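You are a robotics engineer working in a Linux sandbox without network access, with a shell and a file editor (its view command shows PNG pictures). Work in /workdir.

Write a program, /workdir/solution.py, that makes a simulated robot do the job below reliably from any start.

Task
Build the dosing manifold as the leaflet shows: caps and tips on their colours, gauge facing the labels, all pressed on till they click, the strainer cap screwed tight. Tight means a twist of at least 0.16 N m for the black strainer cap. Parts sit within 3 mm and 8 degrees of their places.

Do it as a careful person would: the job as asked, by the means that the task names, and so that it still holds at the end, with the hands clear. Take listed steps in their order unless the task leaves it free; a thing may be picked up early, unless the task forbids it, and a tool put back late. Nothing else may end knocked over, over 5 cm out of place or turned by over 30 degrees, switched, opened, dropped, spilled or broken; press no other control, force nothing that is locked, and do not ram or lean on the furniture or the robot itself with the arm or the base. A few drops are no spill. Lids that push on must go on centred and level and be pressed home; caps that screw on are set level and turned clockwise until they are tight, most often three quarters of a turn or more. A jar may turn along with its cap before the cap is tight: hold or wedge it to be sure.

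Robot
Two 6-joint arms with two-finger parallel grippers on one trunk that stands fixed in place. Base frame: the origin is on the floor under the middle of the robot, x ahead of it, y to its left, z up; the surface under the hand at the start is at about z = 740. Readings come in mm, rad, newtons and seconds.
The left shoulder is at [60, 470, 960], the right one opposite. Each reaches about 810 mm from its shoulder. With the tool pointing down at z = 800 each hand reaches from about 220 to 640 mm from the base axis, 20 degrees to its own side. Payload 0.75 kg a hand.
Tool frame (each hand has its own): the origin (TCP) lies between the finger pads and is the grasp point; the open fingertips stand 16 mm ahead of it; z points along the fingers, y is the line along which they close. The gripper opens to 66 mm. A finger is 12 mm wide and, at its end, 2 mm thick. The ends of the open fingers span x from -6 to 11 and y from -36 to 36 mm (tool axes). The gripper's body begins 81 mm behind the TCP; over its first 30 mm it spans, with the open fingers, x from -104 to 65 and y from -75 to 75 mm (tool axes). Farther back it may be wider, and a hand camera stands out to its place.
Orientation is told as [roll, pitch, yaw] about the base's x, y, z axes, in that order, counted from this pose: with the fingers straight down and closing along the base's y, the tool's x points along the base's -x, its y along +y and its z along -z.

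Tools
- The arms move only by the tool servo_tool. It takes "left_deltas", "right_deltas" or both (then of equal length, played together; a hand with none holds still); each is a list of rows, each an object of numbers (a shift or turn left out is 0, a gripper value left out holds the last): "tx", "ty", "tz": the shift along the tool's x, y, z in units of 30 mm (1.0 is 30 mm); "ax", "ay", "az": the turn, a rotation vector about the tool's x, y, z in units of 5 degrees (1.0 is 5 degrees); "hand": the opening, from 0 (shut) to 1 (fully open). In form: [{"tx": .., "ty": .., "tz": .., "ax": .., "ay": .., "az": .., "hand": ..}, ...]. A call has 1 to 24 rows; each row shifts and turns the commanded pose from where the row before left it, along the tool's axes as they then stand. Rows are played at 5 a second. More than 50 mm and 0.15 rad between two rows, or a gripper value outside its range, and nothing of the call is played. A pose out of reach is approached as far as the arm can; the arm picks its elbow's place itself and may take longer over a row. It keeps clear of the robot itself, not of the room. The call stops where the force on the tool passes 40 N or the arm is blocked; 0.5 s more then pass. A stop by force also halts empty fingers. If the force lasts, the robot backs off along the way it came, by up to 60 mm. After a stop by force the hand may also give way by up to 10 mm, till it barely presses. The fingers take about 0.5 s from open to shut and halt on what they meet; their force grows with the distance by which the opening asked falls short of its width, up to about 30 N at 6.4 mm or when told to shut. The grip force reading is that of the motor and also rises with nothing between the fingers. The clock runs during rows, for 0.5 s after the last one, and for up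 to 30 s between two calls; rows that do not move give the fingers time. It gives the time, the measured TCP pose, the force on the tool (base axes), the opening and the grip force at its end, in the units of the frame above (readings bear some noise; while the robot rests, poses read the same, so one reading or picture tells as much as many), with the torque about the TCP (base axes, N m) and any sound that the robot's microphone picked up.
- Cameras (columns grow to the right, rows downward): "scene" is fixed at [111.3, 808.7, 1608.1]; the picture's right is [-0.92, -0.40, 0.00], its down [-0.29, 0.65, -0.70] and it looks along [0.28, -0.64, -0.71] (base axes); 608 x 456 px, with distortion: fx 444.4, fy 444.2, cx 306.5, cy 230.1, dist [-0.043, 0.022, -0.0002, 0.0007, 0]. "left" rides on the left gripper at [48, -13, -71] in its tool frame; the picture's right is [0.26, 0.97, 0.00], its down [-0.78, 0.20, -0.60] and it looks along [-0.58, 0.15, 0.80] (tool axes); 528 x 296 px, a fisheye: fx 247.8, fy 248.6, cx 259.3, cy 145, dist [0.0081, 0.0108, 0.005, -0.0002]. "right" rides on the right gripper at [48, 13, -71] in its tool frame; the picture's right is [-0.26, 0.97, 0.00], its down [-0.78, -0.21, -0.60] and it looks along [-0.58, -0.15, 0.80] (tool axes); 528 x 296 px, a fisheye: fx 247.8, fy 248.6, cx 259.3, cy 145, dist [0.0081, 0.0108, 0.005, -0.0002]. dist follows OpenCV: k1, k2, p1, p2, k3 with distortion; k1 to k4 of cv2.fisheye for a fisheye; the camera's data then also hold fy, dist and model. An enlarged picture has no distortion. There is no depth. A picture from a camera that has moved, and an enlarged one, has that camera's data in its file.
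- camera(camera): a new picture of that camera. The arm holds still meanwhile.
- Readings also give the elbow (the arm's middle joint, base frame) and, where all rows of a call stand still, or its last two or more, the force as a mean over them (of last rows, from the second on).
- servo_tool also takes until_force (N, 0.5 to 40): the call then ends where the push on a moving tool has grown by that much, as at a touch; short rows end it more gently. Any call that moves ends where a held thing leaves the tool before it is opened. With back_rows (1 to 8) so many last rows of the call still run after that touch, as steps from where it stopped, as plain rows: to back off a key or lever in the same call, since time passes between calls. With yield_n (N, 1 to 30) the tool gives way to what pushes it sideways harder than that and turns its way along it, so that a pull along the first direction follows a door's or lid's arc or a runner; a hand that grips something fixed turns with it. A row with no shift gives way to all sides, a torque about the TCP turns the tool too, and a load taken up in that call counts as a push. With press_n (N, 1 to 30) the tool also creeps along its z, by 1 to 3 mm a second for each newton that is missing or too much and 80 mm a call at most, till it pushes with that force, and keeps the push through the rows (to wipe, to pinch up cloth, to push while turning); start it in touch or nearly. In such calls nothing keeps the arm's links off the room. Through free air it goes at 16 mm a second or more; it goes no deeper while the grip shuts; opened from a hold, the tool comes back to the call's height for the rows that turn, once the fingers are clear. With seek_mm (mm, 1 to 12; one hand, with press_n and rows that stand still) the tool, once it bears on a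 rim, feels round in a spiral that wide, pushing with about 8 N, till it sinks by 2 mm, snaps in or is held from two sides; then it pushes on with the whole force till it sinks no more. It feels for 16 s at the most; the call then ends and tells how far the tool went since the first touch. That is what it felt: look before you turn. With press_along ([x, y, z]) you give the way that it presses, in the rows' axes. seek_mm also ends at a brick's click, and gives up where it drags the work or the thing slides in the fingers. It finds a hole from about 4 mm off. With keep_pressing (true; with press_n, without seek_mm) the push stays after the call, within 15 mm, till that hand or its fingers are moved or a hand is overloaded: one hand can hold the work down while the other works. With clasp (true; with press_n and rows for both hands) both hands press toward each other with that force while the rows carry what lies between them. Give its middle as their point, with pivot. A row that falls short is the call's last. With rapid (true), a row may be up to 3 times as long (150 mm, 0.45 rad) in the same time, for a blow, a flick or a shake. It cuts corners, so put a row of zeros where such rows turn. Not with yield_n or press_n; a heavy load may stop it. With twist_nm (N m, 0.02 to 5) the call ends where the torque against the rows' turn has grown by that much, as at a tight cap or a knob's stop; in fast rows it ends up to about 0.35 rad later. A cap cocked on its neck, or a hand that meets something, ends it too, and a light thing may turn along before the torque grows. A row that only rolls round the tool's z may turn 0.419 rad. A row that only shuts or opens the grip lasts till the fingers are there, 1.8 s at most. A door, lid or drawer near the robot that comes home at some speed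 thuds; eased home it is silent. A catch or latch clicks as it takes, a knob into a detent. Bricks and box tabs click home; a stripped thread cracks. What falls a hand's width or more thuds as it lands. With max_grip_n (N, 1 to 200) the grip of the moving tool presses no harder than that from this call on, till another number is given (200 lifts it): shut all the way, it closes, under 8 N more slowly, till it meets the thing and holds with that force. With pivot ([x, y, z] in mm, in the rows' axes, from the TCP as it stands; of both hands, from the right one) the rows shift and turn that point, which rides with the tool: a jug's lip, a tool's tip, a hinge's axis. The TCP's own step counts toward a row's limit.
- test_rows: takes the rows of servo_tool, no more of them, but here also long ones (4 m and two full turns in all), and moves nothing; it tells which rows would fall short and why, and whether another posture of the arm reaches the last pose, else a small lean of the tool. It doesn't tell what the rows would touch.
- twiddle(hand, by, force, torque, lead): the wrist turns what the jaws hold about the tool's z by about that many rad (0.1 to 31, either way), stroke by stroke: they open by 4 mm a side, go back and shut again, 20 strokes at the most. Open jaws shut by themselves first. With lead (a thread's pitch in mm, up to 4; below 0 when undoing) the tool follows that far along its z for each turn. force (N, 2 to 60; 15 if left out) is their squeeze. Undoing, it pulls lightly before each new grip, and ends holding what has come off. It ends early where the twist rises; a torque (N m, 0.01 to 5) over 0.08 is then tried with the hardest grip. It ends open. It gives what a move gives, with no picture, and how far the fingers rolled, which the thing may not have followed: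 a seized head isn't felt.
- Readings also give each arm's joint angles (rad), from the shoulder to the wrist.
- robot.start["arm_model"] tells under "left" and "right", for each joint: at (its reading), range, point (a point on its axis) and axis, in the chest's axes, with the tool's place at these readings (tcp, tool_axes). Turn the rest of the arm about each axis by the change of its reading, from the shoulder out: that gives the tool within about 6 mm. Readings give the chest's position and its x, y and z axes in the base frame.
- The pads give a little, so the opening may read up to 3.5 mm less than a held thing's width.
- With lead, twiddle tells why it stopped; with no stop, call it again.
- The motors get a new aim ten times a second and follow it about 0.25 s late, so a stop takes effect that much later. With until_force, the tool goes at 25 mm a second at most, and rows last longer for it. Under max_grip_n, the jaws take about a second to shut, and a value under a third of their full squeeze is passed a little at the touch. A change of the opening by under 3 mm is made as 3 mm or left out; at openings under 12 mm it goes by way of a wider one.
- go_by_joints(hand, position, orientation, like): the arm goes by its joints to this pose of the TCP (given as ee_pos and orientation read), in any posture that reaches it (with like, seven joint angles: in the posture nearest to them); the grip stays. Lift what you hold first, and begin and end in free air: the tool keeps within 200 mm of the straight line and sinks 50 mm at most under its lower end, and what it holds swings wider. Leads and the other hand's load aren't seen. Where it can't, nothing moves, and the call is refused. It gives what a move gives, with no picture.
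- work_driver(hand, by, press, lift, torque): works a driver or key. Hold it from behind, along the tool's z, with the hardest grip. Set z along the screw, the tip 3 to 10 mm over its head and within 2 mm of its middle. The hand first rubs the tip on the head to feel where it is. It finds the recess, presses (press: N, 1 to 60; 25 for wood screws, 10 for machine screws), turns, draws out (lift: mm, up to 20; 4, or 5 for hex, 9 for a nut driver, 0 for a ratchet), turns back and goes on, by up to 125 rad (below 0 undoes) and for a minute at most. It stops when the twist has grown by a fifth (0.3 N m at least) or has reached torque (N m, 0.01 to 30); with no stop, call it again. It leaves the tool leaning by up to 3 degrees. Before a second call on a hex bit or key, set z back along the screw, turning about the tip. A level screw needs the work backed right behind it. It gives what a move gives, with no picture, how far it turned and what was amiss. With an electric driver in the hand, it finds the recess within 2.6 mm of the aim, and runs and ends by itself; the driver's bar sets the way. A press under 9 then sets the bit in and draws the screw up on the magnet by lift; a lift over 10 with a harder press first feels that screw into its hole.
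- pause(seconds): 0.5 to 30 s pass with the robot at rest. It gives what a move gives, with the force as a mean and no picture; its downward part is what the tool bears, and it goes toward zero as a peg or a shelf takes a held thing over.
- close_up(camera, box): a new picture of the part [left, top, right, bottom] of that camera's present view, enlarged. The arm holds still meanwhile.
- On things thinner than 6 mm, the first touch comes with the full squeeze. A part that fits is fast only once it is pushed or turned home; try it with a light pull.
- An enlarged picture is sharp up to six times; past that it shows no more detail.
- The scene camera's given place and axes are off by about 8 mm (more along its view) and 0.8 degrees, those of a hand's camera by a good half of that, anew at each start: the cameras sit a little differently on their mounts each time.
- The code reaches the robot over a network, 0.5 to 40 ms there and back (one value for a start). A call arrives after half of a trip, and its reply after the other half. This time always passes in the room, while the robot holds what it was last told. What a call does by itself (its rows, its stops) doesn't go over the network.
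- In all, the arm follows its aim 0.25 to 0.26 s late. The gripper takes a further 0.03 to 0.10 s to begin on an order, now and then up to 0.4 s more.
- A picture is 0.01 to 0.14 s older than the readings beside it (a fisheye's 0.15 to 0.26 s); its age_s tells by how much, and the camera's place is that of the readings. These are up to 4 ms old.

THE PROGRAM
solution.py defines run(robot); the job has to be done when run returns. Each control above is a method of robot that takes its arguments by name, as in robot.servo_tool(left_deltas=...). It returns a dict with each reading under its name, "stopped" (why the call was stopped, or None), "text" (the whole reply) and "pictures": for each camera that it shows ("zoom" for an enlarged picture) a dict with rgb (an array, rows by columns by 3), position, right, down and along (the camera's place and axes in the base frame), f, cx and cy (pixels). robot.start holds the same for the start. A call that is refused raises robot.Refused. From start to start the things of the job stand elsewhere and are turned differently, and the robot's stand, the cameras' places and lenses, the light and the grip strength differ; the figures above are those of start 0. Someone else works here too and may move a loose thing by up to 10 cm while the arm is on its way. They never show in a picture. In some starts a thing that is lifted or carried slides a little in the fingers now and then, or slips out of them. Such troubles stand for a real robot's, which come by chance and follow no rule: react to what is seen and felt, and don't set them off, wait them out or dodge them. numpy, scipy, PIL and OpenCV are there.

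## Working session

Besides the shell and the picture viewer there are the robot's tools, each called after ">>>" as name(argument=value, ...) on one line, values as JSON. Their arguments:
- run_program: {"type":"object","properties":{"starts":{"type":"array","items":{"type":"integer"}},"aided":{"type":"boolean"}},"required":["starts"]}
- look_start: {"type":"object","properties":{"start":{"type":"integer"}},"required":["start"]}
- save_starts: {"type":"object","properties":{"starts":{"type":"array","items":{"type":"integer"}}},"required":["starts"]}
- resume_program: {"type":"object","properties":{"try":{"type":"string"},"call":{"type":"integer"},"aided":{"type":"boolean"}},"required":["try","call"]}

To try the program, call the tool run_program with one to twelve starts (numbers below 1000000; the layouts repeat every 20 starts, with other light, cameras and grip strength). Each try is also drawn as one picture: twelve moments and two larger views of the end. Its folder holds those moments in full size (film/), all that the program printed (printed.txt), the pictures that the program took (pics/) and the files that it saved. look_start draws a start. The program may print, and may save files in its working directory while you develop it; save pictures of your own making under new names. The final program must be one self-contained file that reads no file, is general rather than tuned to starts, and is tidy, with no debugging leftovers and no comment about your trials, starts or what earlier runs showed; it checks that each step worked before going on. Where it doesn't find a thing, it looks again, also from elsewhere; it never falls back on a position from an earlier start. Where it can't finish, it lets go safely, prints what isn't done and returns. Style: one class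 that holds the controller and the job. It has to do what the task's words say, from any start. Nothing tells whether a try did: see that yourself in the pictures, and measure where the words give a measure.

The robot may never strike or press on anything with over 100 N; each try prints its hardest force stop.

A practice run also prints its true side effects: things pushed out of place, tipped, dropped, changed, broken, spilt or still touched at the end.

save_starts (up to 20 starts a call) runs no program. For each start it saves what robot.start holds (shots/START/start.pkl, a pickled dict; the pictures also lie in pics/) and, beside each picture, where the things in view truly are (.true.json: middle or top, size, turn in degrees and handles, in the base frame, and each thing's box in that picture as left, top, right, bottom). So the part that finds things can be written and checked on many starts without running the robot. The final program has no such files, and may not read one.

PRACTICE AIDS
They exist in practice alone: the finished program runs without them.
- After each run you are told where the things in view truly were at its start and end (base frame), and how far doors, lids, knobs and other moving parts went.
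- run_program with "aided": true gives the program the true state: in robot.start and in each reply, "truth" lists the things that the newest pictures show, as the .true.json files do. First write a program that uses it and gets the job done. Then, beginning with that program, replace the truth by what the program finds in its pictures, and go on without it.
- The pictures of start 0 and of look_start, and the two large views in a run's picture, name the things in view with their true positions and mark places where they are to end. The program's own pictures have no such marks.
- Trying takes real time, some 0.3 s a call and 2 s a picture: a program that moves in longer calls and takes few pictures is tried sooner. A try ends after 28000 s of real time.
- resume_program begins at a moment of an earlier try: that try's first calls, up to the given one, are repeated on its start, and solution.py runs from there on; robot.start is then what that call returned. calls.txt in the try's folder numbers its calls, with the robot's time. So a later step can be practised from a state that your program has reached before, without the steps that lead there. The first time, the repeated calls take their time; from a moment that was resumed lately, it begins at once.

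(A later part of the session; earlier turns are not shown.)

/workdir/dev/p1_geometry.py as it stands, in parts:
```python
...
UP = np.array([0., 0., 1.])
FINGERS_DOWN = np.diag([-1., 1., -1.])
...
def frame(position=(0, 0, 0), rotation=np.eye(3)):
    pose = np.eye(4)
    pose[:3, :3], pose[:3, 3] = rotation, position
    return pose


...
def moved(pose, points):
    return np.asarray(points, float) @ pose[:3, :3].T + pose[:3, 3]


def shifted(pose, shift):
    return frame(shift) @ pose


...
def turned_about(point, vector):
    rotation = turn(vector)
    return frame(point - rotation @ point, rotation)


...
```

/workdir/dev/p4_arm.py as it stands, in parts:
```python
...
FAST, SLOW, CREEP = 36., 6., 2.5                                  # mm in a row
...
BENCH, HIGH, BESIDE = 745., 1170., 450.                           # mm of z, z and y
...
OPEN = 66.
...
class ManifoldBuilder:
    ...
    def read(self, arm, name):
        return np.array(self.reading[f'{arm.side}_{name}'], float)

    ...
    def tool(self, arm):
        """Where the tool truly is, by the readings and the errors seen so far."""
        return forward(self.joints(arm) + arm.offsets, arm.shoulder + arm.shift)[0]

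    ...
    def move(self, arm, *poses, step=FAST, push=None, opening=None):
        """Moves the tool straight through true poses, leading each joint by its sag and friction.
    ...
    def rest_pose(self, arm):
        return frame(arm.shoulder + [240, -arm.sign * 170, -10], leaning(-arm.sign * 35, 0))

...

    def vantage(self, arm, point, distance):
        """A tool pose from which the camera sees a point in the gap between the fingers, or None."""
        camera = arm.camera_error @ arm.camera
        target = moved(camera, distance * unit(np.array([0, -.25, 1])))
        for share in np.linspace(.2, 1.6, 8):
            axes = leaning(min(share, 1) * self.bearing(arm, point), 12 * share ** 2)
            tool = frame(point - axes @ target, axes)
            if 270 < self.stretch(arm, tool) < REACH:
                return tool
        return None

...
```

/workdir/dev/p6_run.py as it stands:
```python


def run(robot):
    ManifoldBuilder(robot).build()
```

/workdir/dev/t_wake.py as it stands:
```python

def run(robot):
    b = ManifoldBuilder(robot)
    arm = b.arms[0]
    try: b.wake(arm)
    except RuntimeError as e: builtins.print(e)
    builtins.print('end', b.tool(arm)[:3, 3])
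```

```bash
cd /workdir; ls runs | grep -E '^04[3-8]' | tr '\n' ' '; for d in runs/048_* ; do echo "== $d"; grep -m1 -n 'fit find_camera_error' $d/log.txt; awk '/fit find_camera_error/{exit} {print}' $d/log.txt | cut -c1-150 | head -14; done
```

```text
043_start51 048_start3011 048_start3016 048_start3017 048_start3018 048_start3023 048_start3025 048_start3032 048_start3049 048_start3072 == runs/048_start3011
8:      fit find_camera_error  [1] q 0.98 96 d [-0.1  0.2  0.4]
    move 2 l d 11  err [0.9 0.2 3.9] F [-5.4 -3.1 -6.7] w 65.7  
    move 4 l d 11  err [-0.5 -0.2  1.6] F [-8.6 -3.8 -7.4] w 65.7  
    move 5 l d 11  err [-1.3 -0.4  1.5] F [-9.4 -3.0 -7.4] w 65.7  
    move 7 l d 11  err [-0.3 -0.7 -0.2] F [-7.8 -3.0 -7.0] w 65.7  
    move 9 l d 11  err [-0.0 -0.1 -0.6] F [-8.5 -3.6 -7.7] w 65.7  
    move 10 l d 10  err [-0.8 -0.1  1.5] F [-9.1 -3.9 -8.0] w 65.7  
    move 17 l d 390  err [ 0.3 -1.1  1.7] F [-0.5  0.2  3.7] w 65.7  
== runs/048_start3016
    move 1 l d 11  err [  0.5  -0.5 -10.0] F [2.6 2.2 4.9] w 65.5 ['stopped in row 4 (left hand): the force on the tool passed its limit at 40 N (the 
    move 3 l d 1  err [ 0.3 -0.9 -0.1] F [13.8  3.9 10.3] w 65.5  
    move 5 l d 25  err [-0.0 23.6 -0.2] F [26.6 20.0  5.4] w 66.1  
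    move 7 l d 1  err [-0.1 -0.6  0.0] F [ 2.5  5.1 -3.2] w 66.1  
    move 8 l d 15  err [14.5  0.6 -0.7] F [ -6.9  -3.3 -12.0] w 65.5 ['stopped in row 3 (left hand): the force on the tool passed its limit at 40 N (t
    move 9 l d 1  err [0.2 0.4 0.2] F [ -9.8  -3.2 -13.3] w 65.2  
    move 11 l d 11  err [-0.0  0.7 -9.9] F [ 1.2 -0.5 -0.5] w 65.0 ['stopped in row 4 (left hand): the force on the tool passed its limit at 40 N (the
    move 12 l d 1  err [-0.3  0.2 -0.1] F [9.1 3.2 6.9] w 65.2  
    move 14 l d 25  err [-0.4 23.6 -0.7] F [17.1 21.1 -1.8] w 66.1  
    move 16 l d 2  err [-0.3 -0.6  0.0] F [-2.7  2.2 -7.9] w 66.1  
    move 17 l d 15  err [15.0  0.3 -1.0] F [ -6.1  -4.6 -10.9] w 65.2 ['stopped in row 4 (left hand): the force on the tool passed its limit at 40 N (
    move 19 l d 1  err [ 0.3  0.7 -0.1] F [ -8.1  -3.2 -11.8] w 65.2  
    move 21 l d 11  err [ 0.1  0.1 -9.6] F [-15.0  -2.7 -26.4] w 65.0  
    move 22 l d 1  err [-0.2 -0.2  0.1] F [11.7  3.9  0.6] w 65.0  
== runs/048_start3017
13:      fit find_camera_error  [1] q 0.95 96 d [-0.1  0.2  0.6]
    move 2 l d 11  err [-0.1 -0.3  2.2] F [ 3.0  1.5 -5.8] w 66.0  
    move 4 l d 11  err [ 0.1 -0.0  1.8] F [-6.1 -2.5 -4.8] w 66.0  
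    move 5 l d 11  err [1.0 0.8 0.6] F [-6.0 -4.0 -5.7] w 66.0  
    move 7 l d 11  err [0.8 0.4 0.6] F [-6.4 -3.8 -5.8] w 66.0  
    move 9 l d 11  err [-0.5 -0.2  0.8] F [-5.5 -3.9 -6.6] w 66.0  
    move 10 l d 11  err [-0.1  0.6  1.2] F [-5.8 -4.5 -6.8] w 66.0  
    move 12 l d 11  err [ 0.0  0.3 -0.9] F [-7.3 -3.5 -7.5] w 66.0  
    move 14 l d 11  err [-0.5 -0.8  0.6] F [-5.6 -2.7 -7.0] w 66.0  
    move 16 l d 11  err [-0.0 -0.0  0.4] F [-5.4 -3.9 -8.5] w 66.0  
    move 18 l d 11  err [-0.5  0.0 -0.1] F [-5.2 -4.0 -8.0] w 66.0  
    move 19 l d 9  err [ 0.9  0.5 -0.5] F [-4.8 -3.7 -8.4] w 66.0  
    move 25 l d 383  err [0.4 1.8 0.8] F [ 0.6 -0.2  4.7] w 66.0  
== runs/048_start3018
4:      fit find_camera_error  [1] q 0.95 94 d [ 0.3 -0.1 -0.7]
    move 2 l d 11  err [-0.1  0.0  5.4] F [-7.3 -4.9 -8.9] w 66.0  
    move 4 l d 11  err [ 0.2 -0.0 -1.2] F [-7.7 -5.7 -9.5] w 66.0  
    move 10 l d 417  err [-0.8 -0.7  0.8] F [-0.3  0.1  5.4] w 66.0  
== runs/048_start3023
59:      fit find_camera_error  [1] q 0.97 96 d [ 0.3 -0.1 -1.6]
    move 2 l d 11  err [ 0.6 -0.5 -9.7] F [-13.7  -6.7 -31.5] w 64.8  
    move 3 l d 2  err [-0.2  0.1  0.4] F [15.2  4.1 -4.3] w 64.3  
    move 5 l d 25  err [-0.1 22.9 -0.9] F [24.5 19.1 -5.4] w 65.9  
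    move 7 l d 2  err [-1.4 -1.3 -0.2] F [ -6.6  -2.2 -28.2] w 65.6  
    move 8 l d 15  err [14.2  0.9 -1.5] F [ -7.8  -3.1 -13.6] w 65.4 ['stopped in row 4 (left hand): the force on the tool passed its limit at 40 N (t
    move 10 l d 2  err [ 0.4  0.9 -0.8] F [-10.6  -2.8 -12.9] w 65.3  
    move 12 l d 11  err [ 1.4  0.1 -9.2] F [-14.8  -7.1 -23.7] w 64.6  
    move 14 l d 2  err [0.4 0.3 0.4] F [11.7  2.9  3.0] w 64.6  
    move 16 l d 25  err [-0.3 23.4 -1.1] F [22.6 19.9  1.2] w 65.9  
    move 17 l d 2  err [-0.7 -0.6 -0.5] F [ -8.6  -1.2 -17.0] w 65.6  
    move 19 l d 15  err [12.9  0.4 -1.1] F [ -8.0  -2.4 -13.5] w 65.4 ['stopped in row 4 (left hand): the force on the tool passed its limit at 40 N (
    move 20 l d 2  err [-0.2  0.7 -0.2] F [-12.1  -3.9 -12.1] w 65.0  
    move 22 l d 11  err [ 1.1 -0.5 -9.7] F [-12.7  -5.4 -23.8] w 65.0  
    move 24 l d 2  err [ 0.1 -0.2 -0.0] F [14.3  4.0  2.5] w 65.0  
== runs/048_start3025
9:      fit find_camera_error  [1] q 0.95 96 d [-0.1  0.3  0.1]
    move 2 l d 11  err [ 0.1 -0.5  3.0] F [-5.6 -3.6 -6.2] w 65.5  
    move 4 l d 11  err [ 0.0 -0.4  0.4] F [-6.1 -2.9 -7.6] w 65.5  
    move 5 l d 11  err [-0.4 -0.4  1.9] F [-9.1 -5.0 -9.2] w 65.5  
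    move 7 l d 11  err [-0.7  0.2  1.0] F [-9.0 -4.3 -7.9] w 65.5  
    move 9 l d 11  err [-0.2 -0.1  0.4] F [-9.0 -3.8 -9.1] w 65.5  
    move 10 l d 11  err [-0.4  0.0  0.9] F [-8.9 -4.2 -8.9] w 65.5  
    move 12 l d 11  err [-0.4  0.2  0.2] F [-8.6 -3.9 -9.4] w 65.5  
    move 18 l d 376  err [1.6 0.2 0.6] F [ 0.1 -1.5  5.3] w 65.5  
== runs/048_start3032
4:      fit find_camera_error  [1] q 0.95 94 d [ 0.3  0.0 -1.7]
    move 2 l d 11  err [-0.7 -0.4  5.9] F [-7.8 -4.3 -7.6] w 65.9  
    move 4 l d 11  err [-0.1 -1.3  0.5] F [-9.1 -3.9 -8.4] w 65.9  
    move 10 l d 397  err [-1.4  0.1 -0.5] F [ 0.1 -1.0  4.4] w 65.9  
== runs/048_start3049
13:      fit find_camera_error  [1] q 0.96 96 d [-0.2  0.4 -0.1]
    move 2 l d 11  err [0.2 0.0 4.1] F [ 1.4  1.0 -7.1] w 66.0  
    move 4 l d 11  err [ 0.1 -0.4  0.4] F [-6.0 -4.4 -6.0] w 66.0  
    move 5 l d 11  err [ 0.1  0.1 -0.4] F [-4.6 -3.5 -5.3] w 66.0  
    move 7 l d 11  err [-0.4  0.0 -0.3] F [-5.8 -3.5 -6.5] w 66.0  
    move 9 l d 11  err [0.6 0.3 0.4] F [-5.9 -4.0 -6.8] w 66.0  
    move 10 l d 11  err [-0.0 -0.1  0.2] F [-6.3 -3.5 -6.5] w 66.0  
    move 12 l d 11  err [ 0.3  0.3 -0.3] F [-6.6 -2.7 -7.8] w 66.0  
    move 14 l d 11  err [ 0.1 -0.1 -0.8] F [-5.3 -4.4 -8.3] w 66.0  
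    move 16 l d 11  err [0.5 0.5 0.3] F [-5.7 -3.7 -7.8] w 66.0  
    move 17 l d 11  err [0.6 0.5 0.1] F [-5.6 -3.2 -8.6] w 66.0  
    move 19 l d 11  err [0.1 0.2 0.4] F [-5.2 -3.1 -8.0] w 66.0  
    move 25 l d 382  err [-1.2  0.1  0.0] F [ 0.7 -1.3  4.2] w 66.0  
== runs/048_start3072
34:      fit find_camera_error  [1] q 0.97 96 d [-0.1 -0.1 -1.0]
    move 2 l d 11  err [ 1.9 -0.4 -9.4] F [ -5.8  -6.9 -27.7] w 65.3  
    move 4 l d 3  err [ 1.5 -0.4  0.9] F [23.5  3.1  0.4] w 65.0  
    move 5 l d 25  err [ 0.1 24.5 -1.3] F [ 0.3 -1.9 -5.3] w 65.3 ['stopped in row 6 (left hand): the force on the tool passed its limit at 40 N (the 
    move 7 l d 1  err [1.1 0.3 0.1] F [-4.7 -5.0 -6.5] w 65.2  
    move 8 l d 15  err [13.3 -0.7 -0.8] F [ 2.2 -2.3 -3.3] w 65.3 ['stopped in row 5 (left hand): the force on the tool passed its limit at 40 N (the 
    move 10 l d 2  err [ 0.6  0.0 -0.1] F [-3.7 -4.1 -5.5] w 65.2  
    move 12 l d 11  err [ 1.4  0.2 -9.5] F [ -3.5  -5.6 -19.6] w 65.3  
    move 14 l d 2  err [1.2 0.2 0.7] F [16.8  4.8  4.4] w 65.2  
    move 15 l d 25  err [ 0.4 24.3 -1.4] F [ 1.5 -1.1 -2.6] w 65.3 ['stopped in row 7 (left hand): the force on the tool passed its limit at 40 N (the
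    move 17 l d 2  err [ 1.2  0.2 -0.2] F [-3.8 -5.0 -5.5] w 65.2  
    move 18 l d 15  err [13.3 -0.6 -0.6] F [ 1.6 -2.2 -3.6] w 65.3 ['stopped in row 5 (left hand): the force on the tool passed its limit at 40 N (the
    move 20 l d 2  err [0.7 0.2 0.2] F [-4.8 -5.0 -4.5] w 65.2  
    move 22 l d 11  err [ 1.3  0.3 -9.6] F [ -4.3  -5.0 -19.1] w 65.2  
    move 24 l d 2  err [ 1.0 -0.1  0.3] F [17.1  3.8  5.3] w 65.2  
```

```bash
cd /workdir; ls runs | grep -E '^04[0-9]' | tr '\n' ' '; ls runs | wc -l; for d in runs/043_start51; do cut -c1-170 $d/log.txt | head -30; done; grep -n "wake\|feel_along\|hemmed" dev/p*.py
```

```text
040_start63 040_start65 041_start1007 041_start1011 041_start1018 041_start1057 041_start1079 041_start18 041_start51 041_start63 042_start1010 042_start51 043_start51 048_start3011 048_start3016 048_start3017 048_start3018 048_start3023 048_start3025 048_start3032 048_start3049 048_start3072 049_start3016 049_start3023 049_start3072 125
    move 2 l d 11  err [-3.2 -2.4 -3.8] F [ -4.4  -1.5 -23.6] w 66.0  
    move 3 l d 8  err [ 3.3 -0.8  4.4] F [ 0.8 -1.5 -1.8] w 66.0  
    move 5 l d 25  err [2.9 1.9 8.5] F [14.4  3.5  2.0] w 66.0  
    move 8 l d 25  err [1.9 2.3 5.0] F [9.6 2.6 1.4] w 66.0  
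    move 10 l d 25  err [1.2 1.3 3.2] F [12.3  1.5  1.4] w 66.0  
    move 12 l d 25  err [0.7 0.7 2.2] F [13.6  1.0  3.4] w 66.0  
    move 14 l d 25  err [0.5 0.3 1.4] F [9.3 0.9 0.5] w 66.0  
    move 16 l d 25  err [0.7 1.4 0.5] F [-9.9  0.9 -4.5] w 66.0  
    move 18 l d 25  err [ 1.0 -0.5  0.1] F [-9.8  1.7 -5.4] w 66.0  
    move 23 l d 210  err [ 1.0  0.6 -0.7] F [ 2.0 -1.3  3.5] w 66.0  
dev/p4_arm.py:345:    def feel_along(self, arm, axis, goal, stride):
dev/p4_arm.py:358:    def hemmed_in(self, arm):
dev/p4_arm.py:363:    def wake(self, arm):
dev/p4_arm.py:367:            if self.hemmed_in(arm):
dev/p4_arm.py:368:                self.feel_along(arm, *way)
dev/p4_arm.py:369:        if self.hemmed_in(arm):
dev/p4_arm_old.py:304:    def wake(self, arm):
dev/p5_exp.py:81:        for arm in self.arms: self.wake(arm)
dev/p5_job.py:422:            self.wake(arm)
```

```bash
cd /workdir/dev; python - <<'E'
s = open('p4_arm.py').read()
old = s[s.index("    def hemmed_in(self, arm):"):s.index("    def vantage(self")]
new = '''    def rock(self, arm):
        """Rocks the hand toward the bench about its outer fingertip while drawing that up, which frees it of a jam."""
        start, tip = self.tool(arm), np.array([5, arm.sign * 34, 16])
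        for angle in np.radians([10, 20, 30, 40, 50, 25, 0]):
            pose = start @ turned_about(tip, [-arm.sign * angle, 0, 0])
            with suppress(RuntimeError):
                self.move(arm, shifted(pose, moved(self.tool(arm) - start, tip) + 6 * UP), step=SLOW)

    def hemmed_in(self, arm):
        """Whether the hand is low beside the bench, where unseen things may stand."""
        _, y, z = self.tool(arm)[:3, 3]
        return abs(y) > BESIDE and z < HIGH - 15

    def wake(self, arm):
        """Brings an arm to its rest pose. From beside the bench it first feels its way up, in or back."""
        rest = self.rest_pose(arm)
        up, inward, back = ((self.feel_along, *way) for way in (
            (2, HIGH, 11), (1, arm.sign * (BESIDE - 30), 25), (0, rest[0, 3], 15)))
        for attempt, *way in (up, inward, (self.rock,), up, inward, back, up, inward):
            if self.hemmed_in(arm):
                attempt(arm, *way)
        if self.hemmed_in(arm):
            raise RuntimeError(f'the {arm.side} hand is caught')
        self.move(arm, frame([*rest[:2, 3], max(self.tool(arm)[2, 3], 1050)], FINGERS_DOWN), rest, opening=OPEN)

'''
s = s.replace(old, new)
open('p4_arm.py','w').write(s)
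E
awk 'length>120' p*.py | head; ./mk.sh p1_geometry.py p2_vision.py p3_models.py p4_arm.py p5_job.py dbg.py t_wake.py
```

```text
            arm.command = between(arm.command, forward(self.joints(arm) + sag + ways * friction, arm.shoulder)[0], arm.drift)
        pose = search(views[0], [shifted(upright, depth * sight) for depth in (-reach / 2, 0, reach / 2)], model, reach, .8)
                pose = search(views[0], [shifted(pose, depth * views[0].pose[:3, 2]) for depth in (-4, 0, 4)], model, 8, .8)
            ok = self.see_standing([self.look(arm, moved(part.pose, shape.height / 2 * UP), shape.height * .6 + 12 + back / 5)], part)
            miss = (part.pose @ grasp - self.tool(arm))[:3, 3]; print('  pick', back, ok, part.pose[:3, 3], 'miss', miss)
        self.see_held(arm, [self.look(arm, moved(self.tool(arm) @ arm.hold, shape.height / 2 * UP), shape.height * .6 + 12)])
        print('   SIGHT', a, b, 'foot', local[:3, 3], 'tilt', np.degrees(local[:2, 2]), 'grip at', moved(inverse(arm.hold), PINCH), 'lean %.1f' % angle_between(arm.hold[:3, 2], -UP))
        tool = self.stance(arm, part, self.station(part, shape.seat), hold, shape.clear - shape.seat + 5)[1]; heading = np.arctan2(-tool[0, 1], tool[1, 1])
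        self.move(arm, self.aim(arm, heading, shape.clear + 10), self.aim(arm, heading, shape.clear + 4), step=SLOW); local = self.sight(arm)
                self.home_in(arm, self.aim(arm, heading, shape.mouth + 2), (.5, 1), arm.hold[:3, 3]); local = self.sight(arm)
```

>>> run_program(starts=[3016,3023,3072,51])

```text
start 3016: the program ran to its end; ended at 37 s after 13 calls; force stops 1, the hardest at 40 N; side effects: none; picture: runs/052_start3016/film.png
truly, at the start (base frame, mm): white venturi insert middle [615.0, 205.0, 766.0], turned -90.0 degrees; white venturi insert middle [615.0, 140.0, 766.0], turned -90.0 degrees; white venturi insert middle [615.0, -270.0, 766.0], turned -90.0 degrees; white venturi insert middle [615.0, -335.0, 766.0], turned -90.0 degrees; steel mesh strainer middle [625.0, 60.0, 766.0], turned -90.0 degrees; red valve cap middle [450.0, -275.0, 770.0], turned -90.0 degrees; red metering tip middle [525.0, 220.0, 763.0], turned -90.0 degrees; yellow valve cap middle [450.0, 145.0, 770.0], turned -90.0 degrees; yellow metering tip middle [525.0, -350.0, 763.0], turned -90.0 degrees; blue valve cap middle [450.0, -350.0, 770.0], turned -90.0 degrees; blue metering tip middle [525.0, 150.0, 763.0], turned -90.0 degrees; green valve cap middle [450.0, 220.0, 770.0], turned -90.0 degrees; green metering tip middle [525.0, -280.0, 763.0], turned -90.0 degrees; black strainer cap middle [625.0, -65.0, 769.0], turned -90.0 degrees; pressure gauge middle [625.0, -185.0, 784.0], turned -90.0 degrees; manifold block middle [490.0, -62.0, 780.0], turned -90.0 degrees
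truly, at the end (base frame, mm): white venturi insert middle [615.0, 205.0, 766.0], turned -90.0 degrees; white venturi insert middle [615.0, 140.0, 766.0], turned -90.0 degrees; white venturi insert middle [615.0, -270.0, 766.0], turned -90.0 degrees; white venturi insert middle [615.0, -335.0, 766.0], turned -90.0 degrees; steel mesh strainer middle [625.0, 60.0, 766.0], turned -90.0 degrees; red valve cap middle [450.0, -275.0, 770.0], turned -90.0 degrees; red metering tip middle [525.0, 220.0, 763.0], turned -90.0 degrees; yellow valve cap middle [450.0, 145.0, 770.0], turned -90.0 degrees; yellow metering tip middle [525.0, -350.0, 763.0], turned -90.0 degrees; blue valve cap middle [450.0, -350.0, 770.0], turned -90.0 degrees; blue metering tip middle [525.0, 150.0, 763.0], turned -90.0 degrees; green valve cap middle [450.0, 220.0, 770.0], turned -90.0 degrees; green metering tip middle [525.0, -280.0, 763.0], turned -90.0 degrees; black strainer cap middle [625.0, -65.0, 769.0], turned -90.0 degrees; pressure gauge middle [625.0, -185.0, 784.0], turned -90.0 degrees; teal work t-shirt middle [561.0, 394.0, 786.0], its own corners (two of the hem, then the upper outer ends) [[604.0, 492.0, 742.0], [585.0, 460.0, 741.0], [521.0, 491.0, 770.0], [535.0, 490.0, 744.0]], the middle of its top edge [539.0, 335.0, 819.0], 12% lying open
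end [300.6 300.0 950.6]

start 3023: the program ran to its end; ended at 38 s after 13 calls; force stops 0; side effects: none; picture: runs/052_start3023/film.png
truly, at the start (base frame, mm): white venturi insert middle [615.0, 205.0, 766.0], turned -90.0 degrees; white venturi insert middle [615.0, 140.0, 766.0], turned -90.0 degrees; white venturi insert middle [615.0, -270.0, 766.0], turned -90.0 degrees; white venturi insert middle [615.0, -335.0, 766.0], turned -90.0 degrees; steel mesh strainer middle [625.0, 60.0, 766.0], turned -90.0 degrees; red valve cap middle [450.0, -275.0, 770.0], turned -90.0 degrees; red metering tip middle [525.0, 220.0, 763.0], turned -90.0 degrees; yellow valve cap middle [450.0, 145.0, 770.0], turned -90.0 degrees; yellow metering tip middle [525.0, -350.0, 763.0], turned -90.0 degrees; blue valve cap middle [450.0, -350.0, 770.0], turned -90.0 degrees; blue metering tip middle [525.0, 150.0, 763.0], turned -90.0 degrees; green valve cap middle [450.0, 220.0, 770.0], turned -90.0 degrees; green metering tip middle [525.0, -280.0, 763.0], turned -90.0 degrees; black strainer cap middle [625.0, -65.0, 769.0], turned -90.0 degrees; pressure gauge middle [625.0, -185.0, 784.0], turned -90.0 degrees; manifold block middle [490.0, -62.0, 780.0], turned -90.0 degrees
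truly, at the end (base frame, mm): white venturi insert middle [615.0, 205.0, 766.0], turned -90.0 degrees; white venturi insert middle [615.0, 140.0, 766.0], turned -90.0 degrees; white venturi insert middle [615.0, -270.0, 766.0], turned -90.0 degrees; white venturi insert middle [615.0, -335.0, 766.0], turned -90.0 degrees; steel mesh strainer middle [625.0, 60.0, 766.0], turned -90.0 degrees; red valve cap middle [450.0, -275.0, 770.0], turned -90.0 degrees; red metering tip middle [525.0, 220.0, 763.0], turned -90.0 degrees; yellow valve cap middle [450.0, 145.0, 770.0], turned -90.0 degrees; yellow metering tip middle [525.0, -350.0, 763.0], turned -90.0 degrees; blue valve cap middle [450.0, -350.0, 770.0], turned -90.0 degrees; blue metering tip middle [525.0, 150.0, 763.0], turned -90.0 degrees; green valve cap middle [450.0, 220.0, 770.0], turned -90.0 degrees; green metering tip middle [525.0, -280.0, 763.0], turned -90.0 degrees; black strainer cap middle [625.0, -65.0, 769.0], turned -90.0 degrees; pressure gauge middle [625.0, -185.0, 784.0], turned -90.0 degrees; teal work t-shirt middle [561.0, 394.0, 786.0], its own corners (two of the hem, then the upper outer ends) [[604.0, 492.0, 742.0], [585.0, 460.0, 741.0], [521.0, 490.0, 770.0], [536.0, 490.0, 744.0]], the middle of its top edge [539.0, 335.0, 819.0], 12% lying open
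end [300.3 298.3 952.5]

start 3072: the program ran to its end; ended at 38 s after 13 calls; force stops 1, the hardest at 40 N; side effects: none; picture: runs/052_start3072/film.png
truly, at the start (base frame, mm): white venturi insert middle [615.0, 205.0, 766.0], turned -90.0 degrees; white venturi insert middle [615.0, 140.0, 766.0], turned -90.0 degrees; white venturi insert middle [615.0, -270.0, 766.0], turned -90.0 degrees; white venturi insert middle [615.0, -335.0, 766.0], turned -90.0 degrees; steel mesh strainer middle [625.0, 60.0, 766.0], turned -90.0 degrees; red valve cap middle [450.0, -275.0, 770.0], turned -90.0 degrees; red metering tip middle [525.0, 220.0, 763.0], turned -90.0 degrees; yellow valve cap middle [450.0, 145.0, 770.0], turned -90.0 degrees; yellow metering tip middle [525.0, -350.0, 763.0], turned -90.0 degrees; blue valve cap middle [450.0, -350.0, 770.0], turned -90.0 degrees; blue metering tip middle [525.0, 150.0, 763.0], turned -90.0 degrees; green valve cap middle [450.0, 220.0, 770.0], turned -90.0 degrees; green metering tip middle [525.0, -280.0, 763.0], turned -90.0 degrees; black strainer cap middle [625.0, -65.0, 769.0], turned -90.0 degrees; pressure gauge middle [625.0, -185.0, 784.0], turned -90.0 degrees; manifold block middle [490.0, -62.0, 780.0], turned -90.0 degrees
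truly, at the end (base frame, mm): white venturi insert middle [615.0, 205.0, 766.0], turned -90.0 degrees; white venturi insert middle [615.0, 140.0, 766.0], turned -90.0 degrees; white venturi insert middle [615.0, -270.0, 766.0], turned -90.0 degrees; white venturi insert middle [615.0, -335.0, 766.0], turned -90.0 degrees; steel mesh strainer middle [625.0, 60.0, 766.0], turned -90.0 degrees; red valve cap middle [450.0, -275.0, 770.0], turned -90.0 degrees; red metering tip middle [525.0, 220.0, 763.0], turned -90.0 degrees; yellow valve cap middle [450.0, 145.0, 770.0], turned -90.0 degrees; yellow metering tip middle [525.0, -350.0, 763.0], turned -90.0 degrees; blue valve cap middle [450.0, -350.0, 770.0], turned -90.0 degrees; blue metering tip middle [525.0, 150.0, 763.0], turned -90.0 degrees; green valve cap middle [450.0, 220.0, 770.0], turned -90.0 degrees; green metering tip middle [525.0, -280.0, 763.0], turned -90.0 degrees; black strainer cap middle [625.0, -65.0, 769.0], turned -90.0 degrees; pressure gauge middle [625.0, -185.0, 784.0], turned -90.0 degrees; teal work t-shirt middle [561.0, 394.0, 786.0], its own corners (two of the hem, then the upper outer ends) [[604.0, 492.0, 742.0], [585.0, 460.0, 741.0], [521.0, 490.0, 770.0], [536.0, 490.0, 744.0]], the middle of its top edge [539.0, 335.0, 819.0], 12% lying open
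end [300.3 299.4 950.4]

start 51: the program ran to its end; ended at 23 s after 10 calls; force stops 0; side effects: none; picture: runs/052_start51/film.png
truly, at the start (base frame, mm): white venturi insert middle [615.0, 205.0, 766.0], turned -90.0 degrees; white venturi insert middle [615.0, 140.0, 766.0], turned -90.0 degrees; white venturi insert middle [615.0, -270.0, 766.0], turned -90.0 degrees; white venturi insert middle [615.0, -335.0, 766.0], turned -90.0 degrees; steel mesh strainer middle [625.0, 60.0, 766.0], turned -90.0 degrees; red valve cap middle [450.0, -275.0, 770.0], turned -90.0 degrees; red metering tip middle [525.0, 220.0, 763.0], turned -90.0 degrees; yellow valve cap middle [450.0, 145.0, 770.0], turned -90.0 degrees; yellow metering tip middle [525.0, -350.0, 763.0], turned -90.0 degrees; blue valve cap middle [450.0, -350.0, 770.0], turned -90.0 degrees; blue metering tip middle [525.0, 150.0, 763.0], turned -90.0 degrees; green valve cap middle [450.0, 220.0, 770.0], turned -90.0 degrees; green metering tip middle [525.0, -280.0, 763.0], turned -90.0 degrees; black strainer cap middle [625.0, -65.0, 769.0], turned -90.0 degrees; pressure gauge middle [625.0, -185.0, 784.0], turned -90.0 degrees; teal work t-shirt middle [561.0, 394.0, 786.0], its own corners (two of the hem, then the upper outer ends) [[604.0, 492.0, 742.0], [585.0, 460.0, 741.0], [521.0, 491.0, 770.0], [535.0, 490.0, 744.0]], the middle of its top edge [539.0, 335.0, 819.0], 12% lying open
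truly, at the end (base frame, mm): white venturi insert middle [615.0, 205.0, 766.0], turned -90.0 degrees; white venturi insert middle [615.0, 140.0, 766.0], turned -90.0 degrees; white venturi insert middle [615.0, -270.0, 766.0], turned -90.0 degrees; white venturi insert middle [615.0, -335.0, 766.0], turned -90.0 degrees; steel mesh strainer middle [625.0, 60.0, 766.0], turned -90.0 degrees; red valve cap middle [450.0, -275.0, 770.0], turned -90.0 degrees; red metering tip middle [525.0, 220.0, 763.0], turned -90.0 degrees; yellow valve cap middle [450.0, 145.0, 770.0], turned -90.0 degrees; yellow metering tip middle [525.0, -350.0, 763.0], turned -90.0 degrees; blue valve cap middle [450.0, -350.0, 770.0], turned -90.0 degrees; blue metering tip middle [525.0, 150.0, 763.0], turned -90.0 degrees; green valve cap middle [450.0, 220.0, 770.0], turned -90.0 degrees; green metering tip middle [525.0, -280.0, 763.0], turned -90.0 degrees; black strainer cap middle [625.0, -65.0, 769.0], turned -90.0 degrees; pressure gauge middle [625.0, -185.0, 784.0], turned -90.0 degrees; teal work t-shirt middle [561.0, 394.0, 786.0], its own corners (two of the hem, then the upper outer ends) [[604.0, 492.0, 742.0], [585.0, 460.0, 741.0], [521.0, 491.0, 770.0], [535.0, 490.0, 744.0]], the middle of its top edge [539.0, 335.0, 819.0], 12% lying open
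end [301.4 300.3 950.0]
```

```bash
cd /workdir/dev; mkdir -p bak9; cp p1_geometry.py p2_vision.py p3_models.py p4_arm.py p5_job.py p6_run.py bak9/; ./mk.sh p1_geometry.py p2_vision.py p3_models.py p4_arm.py p5_job.py p6_run.py; cd ..; awk 'length>120' solution.py; wc solution.py; python -c "import solution"; python -m pyflakes solution.py 2>&1 | head; cat dev/p2_vision.py
```

```text
 1615 10558 83734 solution.py
python3.13: No module named pyflakes
# ---------------------------------------------------------------- edge models and fitting
# An edge point is a row: place (3), tangent (3), outward direction (3), cue (3). The cue is
# the way in which log brightness and the two log colour ratios change outward; zero means any.

OPPONENT = np.array([[1, 1, 1] / np.sqrt(3), [1, -1, 0] / np.sqrt(2), [1, 1, -2] / np.sqrt(6)])
DARK, LIGHT, ANY = np.array([1., 0, 0]), np.array([-1., 0, 0]), np.zeros(3)
SIGHT = 480.  # farther off, a part is too small to be told


def opponent(rgb):
    return np.log(np.asarray(rgb, np.float32) + 15) @ OPPONENT.T.astype(np.float32)


TINT = {name: -unit(opponent(rgb) * [0, 1, 1]) for name, rgb in dict(
    red=(200, 40, 40), yellow=(225, 185, 35), blue=(35, 90, 200), green=(40, 150, 70),
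    brass=(170, 120, 30), teal=(20, 110, 100)).items()}


def line(start, end, outward, cue, count):
    start, end = np.array(start, float), np.array(end, float)
    along = (np.arange(count)[:, None] + .5) / count
    return np.c_[start + along * (end - start), np.tile(np.r_[unit(end - start), outward, cue], (count, 1))]


def rim(eye, radius, height, near, far, count=40):
    """A level circle; its halves toward and away from the eye have their own cue, or None."""
    angle = (np.arange(count) + .5) * 2 * np.pi / count
    outward = np.c_[np.cos(angle), np.sin(angle), 0 * angle]
    points = radius * outward + height * UP
    front = ((eye - points) * outward).sum(1) > 0
    cues = np.where(front[:, None], ANY if near is None else near, ANY if far is None else far)
    keep = np.where(front, near is not None, far is not None)
    return np.c_[points, -outward[:, 1], outward[:, 0], 0 * angle, outward, cues][keep]


def band(eye, radius, height, cue):
    """The near half of the border of a band round a part, with its cue toward the part's foot."""
    rows = rim(eye, radius, height, cue, None)
    rows[:, 6:9] = -UP
    return rows


def bevel(eye, r0, z0, r1, z1, cue):
    """The far outline of a bevelled top: its lower rim where the bevel shows, else its upper one."""
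    def shows(rows):
        return ((eye - rows[:, :3]) * ((z1 - z0) * rows[:, 6:9] + (r0 - r1) * UP)).sum(1) > 0
    low, high = rim(eye, r0, z0, None, cue), rim(eye, r1, z1, None, cue)
    return np.vstack([low[shows(low)], high[~shows(high)]])


def wall(eye, r0, z0, r1, z1, cue, count=10):
    """The two outlines of an upright cone or cylinder."""
    cosine = (r0 + (r1 - r0) / (z1 - z0) * (eye[2] - z0)) / max(norm(eye[:2]), 1e-6)
    rows = [np.zeros((0, 12))]
    for side in (-1, 1) if abs(cosine) < 1 else ():
        angle = np.arctan2(eye[1], eye[0]) + side * np.arccos(cosine)
        outward = np.array([np.cos(angle), np.sin(angle), 0])
        rows.append(line(r0 * outward + z0 * UP, r1 * outward + z1 * UP, outward, cue, count))
    return np.vstack(rows)


def silhouette(eye, profile, cue):
    """The outline and the creases of a turned body, given as pairs of radius and height, seen from anywhere."""
    rows = [wall(eye, *low, *high, cue) for low, high in zip(profile, profile[1:]) if high[1] - low[1] > 5]
    corners = np.array([(0, profile[0][1]), *profile, (0, profile[-1][1])])
    for corner, steps in zip(profile, zip(np.diff(corners, axis=0), np.diff(corners, axis=0)[1:])):
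        ring = rim(eye, *corner, ANY, ANY)
        normals = unit(np.array([rise * ring[:, 6:9] - widening * UP for widening, rise in steps]))
        shows = ((eye - ring[:, :3]) * normals).sum(-1) > 0
        ring[:, 6:9], ring[shows.sum(0) == 1, 9:] = unit(normals.sum(0)), cue
        rows.append(ring[shows.any(0)])
    return np.vstack(rows)


def hidden(points, eye, solids):
    """Which points upright cylinders (rows of x, y, radius, bottom, top) hide from the eye."""
    x, y, radius, bottom, top = np.array(solids, float).reshape(-1, 5).T
    ray = (eye - points)[:, :, None]
    dx, dy = points[:, :1] - x, points[:, 1:2] - y
    a = ray[:, 0] ** 2 + ray[:, 1] ** 2 + 1e-9
    b = dx * ray[:, 0] + dy * ray[:, 1]
    root = np.sqrt(np.maximum(b * b - a * (dx * dx + dy * dy - (radius - .12) ** 2), 0))
    rise = np.where(abs(ray[:, 2]) < 1e-9, 1e-9, ray[:, 2])
    low, high = (bottom + .05 - points[:, 2:]) / rise, (top - .05 - points[:, 2:]) / rise
    enter = np.maximum(np.maximum((-b - root) / a, np.minimum(low, high)), 0)
    leave = np.minimum(np.minimum((-b + root) / a, np.maximum(low, high)), 1)
    return (leave > enter).any(1)


def placed(pose, edges):
    rotation = pose[:3, :3].T
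    return np.c_[moved(pose, edges[:, :3]), edges[:, 3:6] @ rotation, edges[:, 6:9] @ rotation, edges[:, 9:]]


def camera_pose(picture):
    axes = np.c_[picture['right'], picture['down'], picture['along']]
    return frame(picture['position'], Rotation.from_matrix(axes).as_matrix())


def make_view(picture, pose):
    """A picture with the world pose of its camera and a mask for what blocks the view."""
    rgb = cv2.GaussianBlur(picture['rgb'].astype(np.float32), (0, 0), .7)
    return Record(lens=picture, pose=pose, rgb=rgb, blocked=np.zeros(rgb.shape[:2], np.uint8), blurred={})


def pixels(view, points):
    lens = view.lens
    x, y, z = np.moveaxis(moved(inverse(view.pose), points), -1, 0)
    radius = np.hypot(x, y) + 1e-12
    k = lens.get('dist')
    if lens.get('model') == 'fisheye':
        t = np.arctan2(radius, z)
        scale = t * (1 + k[0] * t ** 2 + k[1] * t ** 4 + k[2] * t ** 6 + k[3] * t ** 8) / radius
    else:
        scale = 1 / np.maximum(z, 1.)
        if k is not None:
            square = np.minimum((radius * scale) ** 2, 1.5)
            scale = scale * (1 + k[0] * square + k[1] * square ** 2)
    return np.stack([lens['f'] * x * scale + lens['cx'], lens.get('fy', lens['f']) * y * scale + lens['cy']], -1)


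def blocked_by(view, *hulls):
    """The view with the convex hulls of some sets of points masked out."""
    mask = np.zeros_like(view.blocked)
    for points in hulls:
        corners = np.rint(np.clip(pixels(view, points), -9000, 9000)).astype(np.int32)
        cv2.fillConvexPoly(mask, cv2.convexHull(corners), 1)
    return Record(**{**vars(view), 'blocked': view.blocked | cv2.dilate(mask, np.ones((7, 7), np.uint8))})


def in_sight(view, spots, margin=4):
    height, width = view.blocked.shape
    u, v = np.moveaxis(np.rint(spots).astype(int), -1, 0)
    inside = (u >= margin) & (u < width - margin) & (v >= margin) & (v < height - margin)
    return inside & (view.blocked[np.clip(v, 0, height - 1), np.clip(u, 0, width - 1)] == 0)


def outline(view, pose, model):
    """The model's edge points that the view shows, with their pixels and outward normals there."""
    edges = model(moved(inverse(pose), view.pose[:3, 3]))
    world = placed(pose, edges)
    spots = pixels(view, world[:, :3])
    tangent = pixels(view, world[:, :3] + .1 * world[:, 3:6]) - spots
    outward = pixels(view, world[:, :3] + .1 * world[:, 6:9]) - spots
    normals = unit(np.c_[tangent[:, 1], -tangent[:, 0]])
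    normals *= np.where((normals * outward).sum(1) < 0, -1, 1)[:, None]
    keep = in_sight(view, spots)
    return edges[keep], spots[keep], normals[keep]


def sample(image, spots):
    rows = spots.astype(np.float32).reshape(len(spots), -1, 2)
    values = cv2.remap(image, rows, None, cv2.INTER_LINEAR, borderMode=cv2.BORDER_REPLICATE)
    return values.reshape(spots.shape[:-1] + image.shape[2:])


def edge_strength(change, cues):
    return np.where(cues.any(-1), np.maximum((change * cues).sum(-1), 0), .7 * norm(change))


def match(view, spots, normals, cues, reach):
    """For each edge point, how far along its normal the picture's edge lies, and how clear that is."""
    offsets = np.arange(-int(2.5 * reach + 4), int(2.5 * reach + 4) + .1, .5)
    across = np.array([-1.2, 0, 1.2])[:, None] * np.c_[-normals[:, 1], normals[:, 0]][:, None, None]
    rgb = sample(view.rgb, (spots[:, None] + offsets[:, None] * normals[:, None])[:, :, None] + across).mean(2)
    logs, offsets, rows = opponent(rgb), offsets[2:-2], np.arange(len(spots))
    strength = edge_strength((logs[:, 4:] - logs[:, :-4]) / 2, cues[:, None])
    peaks = (strength >= np.roll(strength, 1, 1)) & (strength > np.roll(strength, -1, 1))
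    merit = peaks * (strength / (strength + .06)) ** 2 * np.exp(-.5 * (offsets / (1.3 * reach)) ** 2)
    best = merit[:, 3:-3].argmax(1) + 3
    clarity = peaks[rows, best] * np.clip((strength[rows, best] - .012) / .04, 0, 1)
    # The logarithm draws an edge toward its dark side, so its place is taken from the plain values.
    change = rgb[:, 4:] - rgb[:, :-4]
    slope = (change * change[rows, best][:, None]).sum(-1)
    best = best - 2 + slope[rows[:, None], best[:, None] + np.arange(-2, 3)].argmax(1)
    before, top, after = (slope[rows, best + k] for k in (-1, 0, 1))
    between = np.clip(.5 * (before - after) / np.minimum(before - 2 * top + after, -1e-9), -1, 1)
    return offsets[best] + .5 * between, clarity


def fit(views, pose, model, spread, reach, pivot=np.zeros(3), grain=.3):
    """Moves a model onto the edges in the views.

    spread gives how well the pose is known (shift in mm, then turn in rad, about the pivot, all
    in the model's axes), reach how far off its edges may be, grain how true to shape they are (mm).
    Returns the pose, the share of the edge points that were found, and their number.
    """
    prior, total = np.diag(1 / np.array(spread, float) ** 2), np.zeros(6)
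    for part in (1, .6, .35, .2, .1, 0):
        matches = []
        for view in views:
            edges, spots, normals = outline(view, pose, model)
            if len(edges):
                scale = view.lens['f'] / np.median(norm(moved(pose, edges[:, :3]) - view.pose[:3, 3]))
                width = max(1.2, .4 * grain * scale, part * reach * scale)
                offsets, clarity = match(view, spots, normals, edges[:, 9:], width)
                matches.append((view, edges[:, :3], spots + offsets[:, None] * normals, normals, clarity,
                                max(.35, grain * scale / 4, width / 3), max(1., grain * scale)))
        if sum(len(entry[1]) for entry in matches) < 8:
            return pose, 0., 0
        for _ in range(3):
            stiffness, pull, found = prior.copy(), -prior @ total, []
            for view, points, targets, normals, clarity, noise, tolerance in matches:
                world = moved(pose, points)
                spots = pixels(view, world)
                misses = ((targets - spots) * normals).sum(1)
                slopes = ((pixels(view, world + .01 * pose[:3, :3].T[:, None]) - spots) * normals).sum(-1).T / .01
                slopes = np.c_[slopes, np.cross(points - pivot, slopes)]
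                weights = clarity / (1 + (misses / noise) ** 2) / (2 * noise) ** 2
                stiffness += slopes.T @ (slopes * weights[:, None])
                pull += slopes.T @ (weights * misses)
                found.append(clarity * (abs(misses) < tolerance))
            step = np.linalg.solve(stiffness, pull)
            total += step
            pose = pose @ frame(step[:3]) @ turned_about(pivot, step[3:])
    found = np.concatenate(found)
    return pose, found.mean(), len(found)


def score_shifts(view, pose, model, shifts, blur):
    """How well the model's edges agree with the view at each of many shifts of its pose."""
    edges, _, normals = outline(Record(**{**vars(view), 'blocked': 0 * view.blocked}), pose, model)
    if len(edges) < 8:
        return np.zeros(len(shifts))
    every = max(1, len(edges) // 90)
    points, normals, cues = moved(pose, edges[::every, :3]), normals[::every], edges[::every, 9:]
    sigma = max(.8, round(2 * blur * view.lens['f'] / np.median(norm(points - view.pose[:3, 3]))) / 2)
    if sigma not in view.blurred:
        view.blurred[sigma] = cv2.GaussianBlur(opponent(view.rgb), (0, 0), sigma)
    logs, spots = view.blurred[sigma], pixels(view, points[:, None] + shifts)
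    step = 1.2 * sigma * normals[:, None]
    strength = edge_strength(sample(logs, spots + step) - sample(logs, spots - step), cues[:, None])
    seen = in_sight(view, spots)
    return (seen * strength / (strength + .2)).sum(0) / np.maximum(seen.sum(0), .6 * len(points))


def grid(reach, step, axes):
    """Shifts on a square grid along two axes."""
    ticks = np.arange(-np.ceil(reach / step), np.ceil(reach / step) + .1) * step
    return np.stack(np.meshgrid(ticks, ticks), -1).reshape(-1, 2) @ np.asarray(axes, float)


def search(view, poses, model, reach, step):
    """The best of some poses, each tried at all shifts across the line of sight."""
    best = (-1, poses[0])
    for pose in poses:
        shifts = grid(reach, step, view.pose[:3, :2].T)
        scores = score_shifts(view, pose, model, shifts, .6 * step)
        if scores.max() > best[0]:
            best = (scores.max(), shifted(pose, shifts[scores.argmax()]))
    return best[1]


def sweep(view, rest, model):
    """Score and pose of a model in each patch of the view's nearer ground, given how it rests at the origin."""
    shifts, found = grid(18, 2, np.eye(2, 3)), []
    cells = grid(SIGHT, 38, np.eye(2, 3)) + [*view.pose[:2, 3], 0]
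    points = cells + rest[:3, 3]
    for cell in cells[in_sight(view, pixels(view, points), -25) & (norm(points - view.pose[:3, 3]) < SIGHT)]:
        scores = score_shifts(view, shifted(rest, cell), model, shifts, 1.1)
        found.append((scores.max(), shifted(rest, cell + shifts[scores.argmax()])))
    return found


def likeness(rgb, tint):
    """How much colours are of a tint, from 0 to 1."""
    chroma = opponent(rgb)[..., 1:]
    along = -chroma @ tint[1:]
    return np.clip(along / .5, 0, 1) * np.clip((along / (norm(chroma) + 1e-6) - .85) / .1, 0, 1)
```

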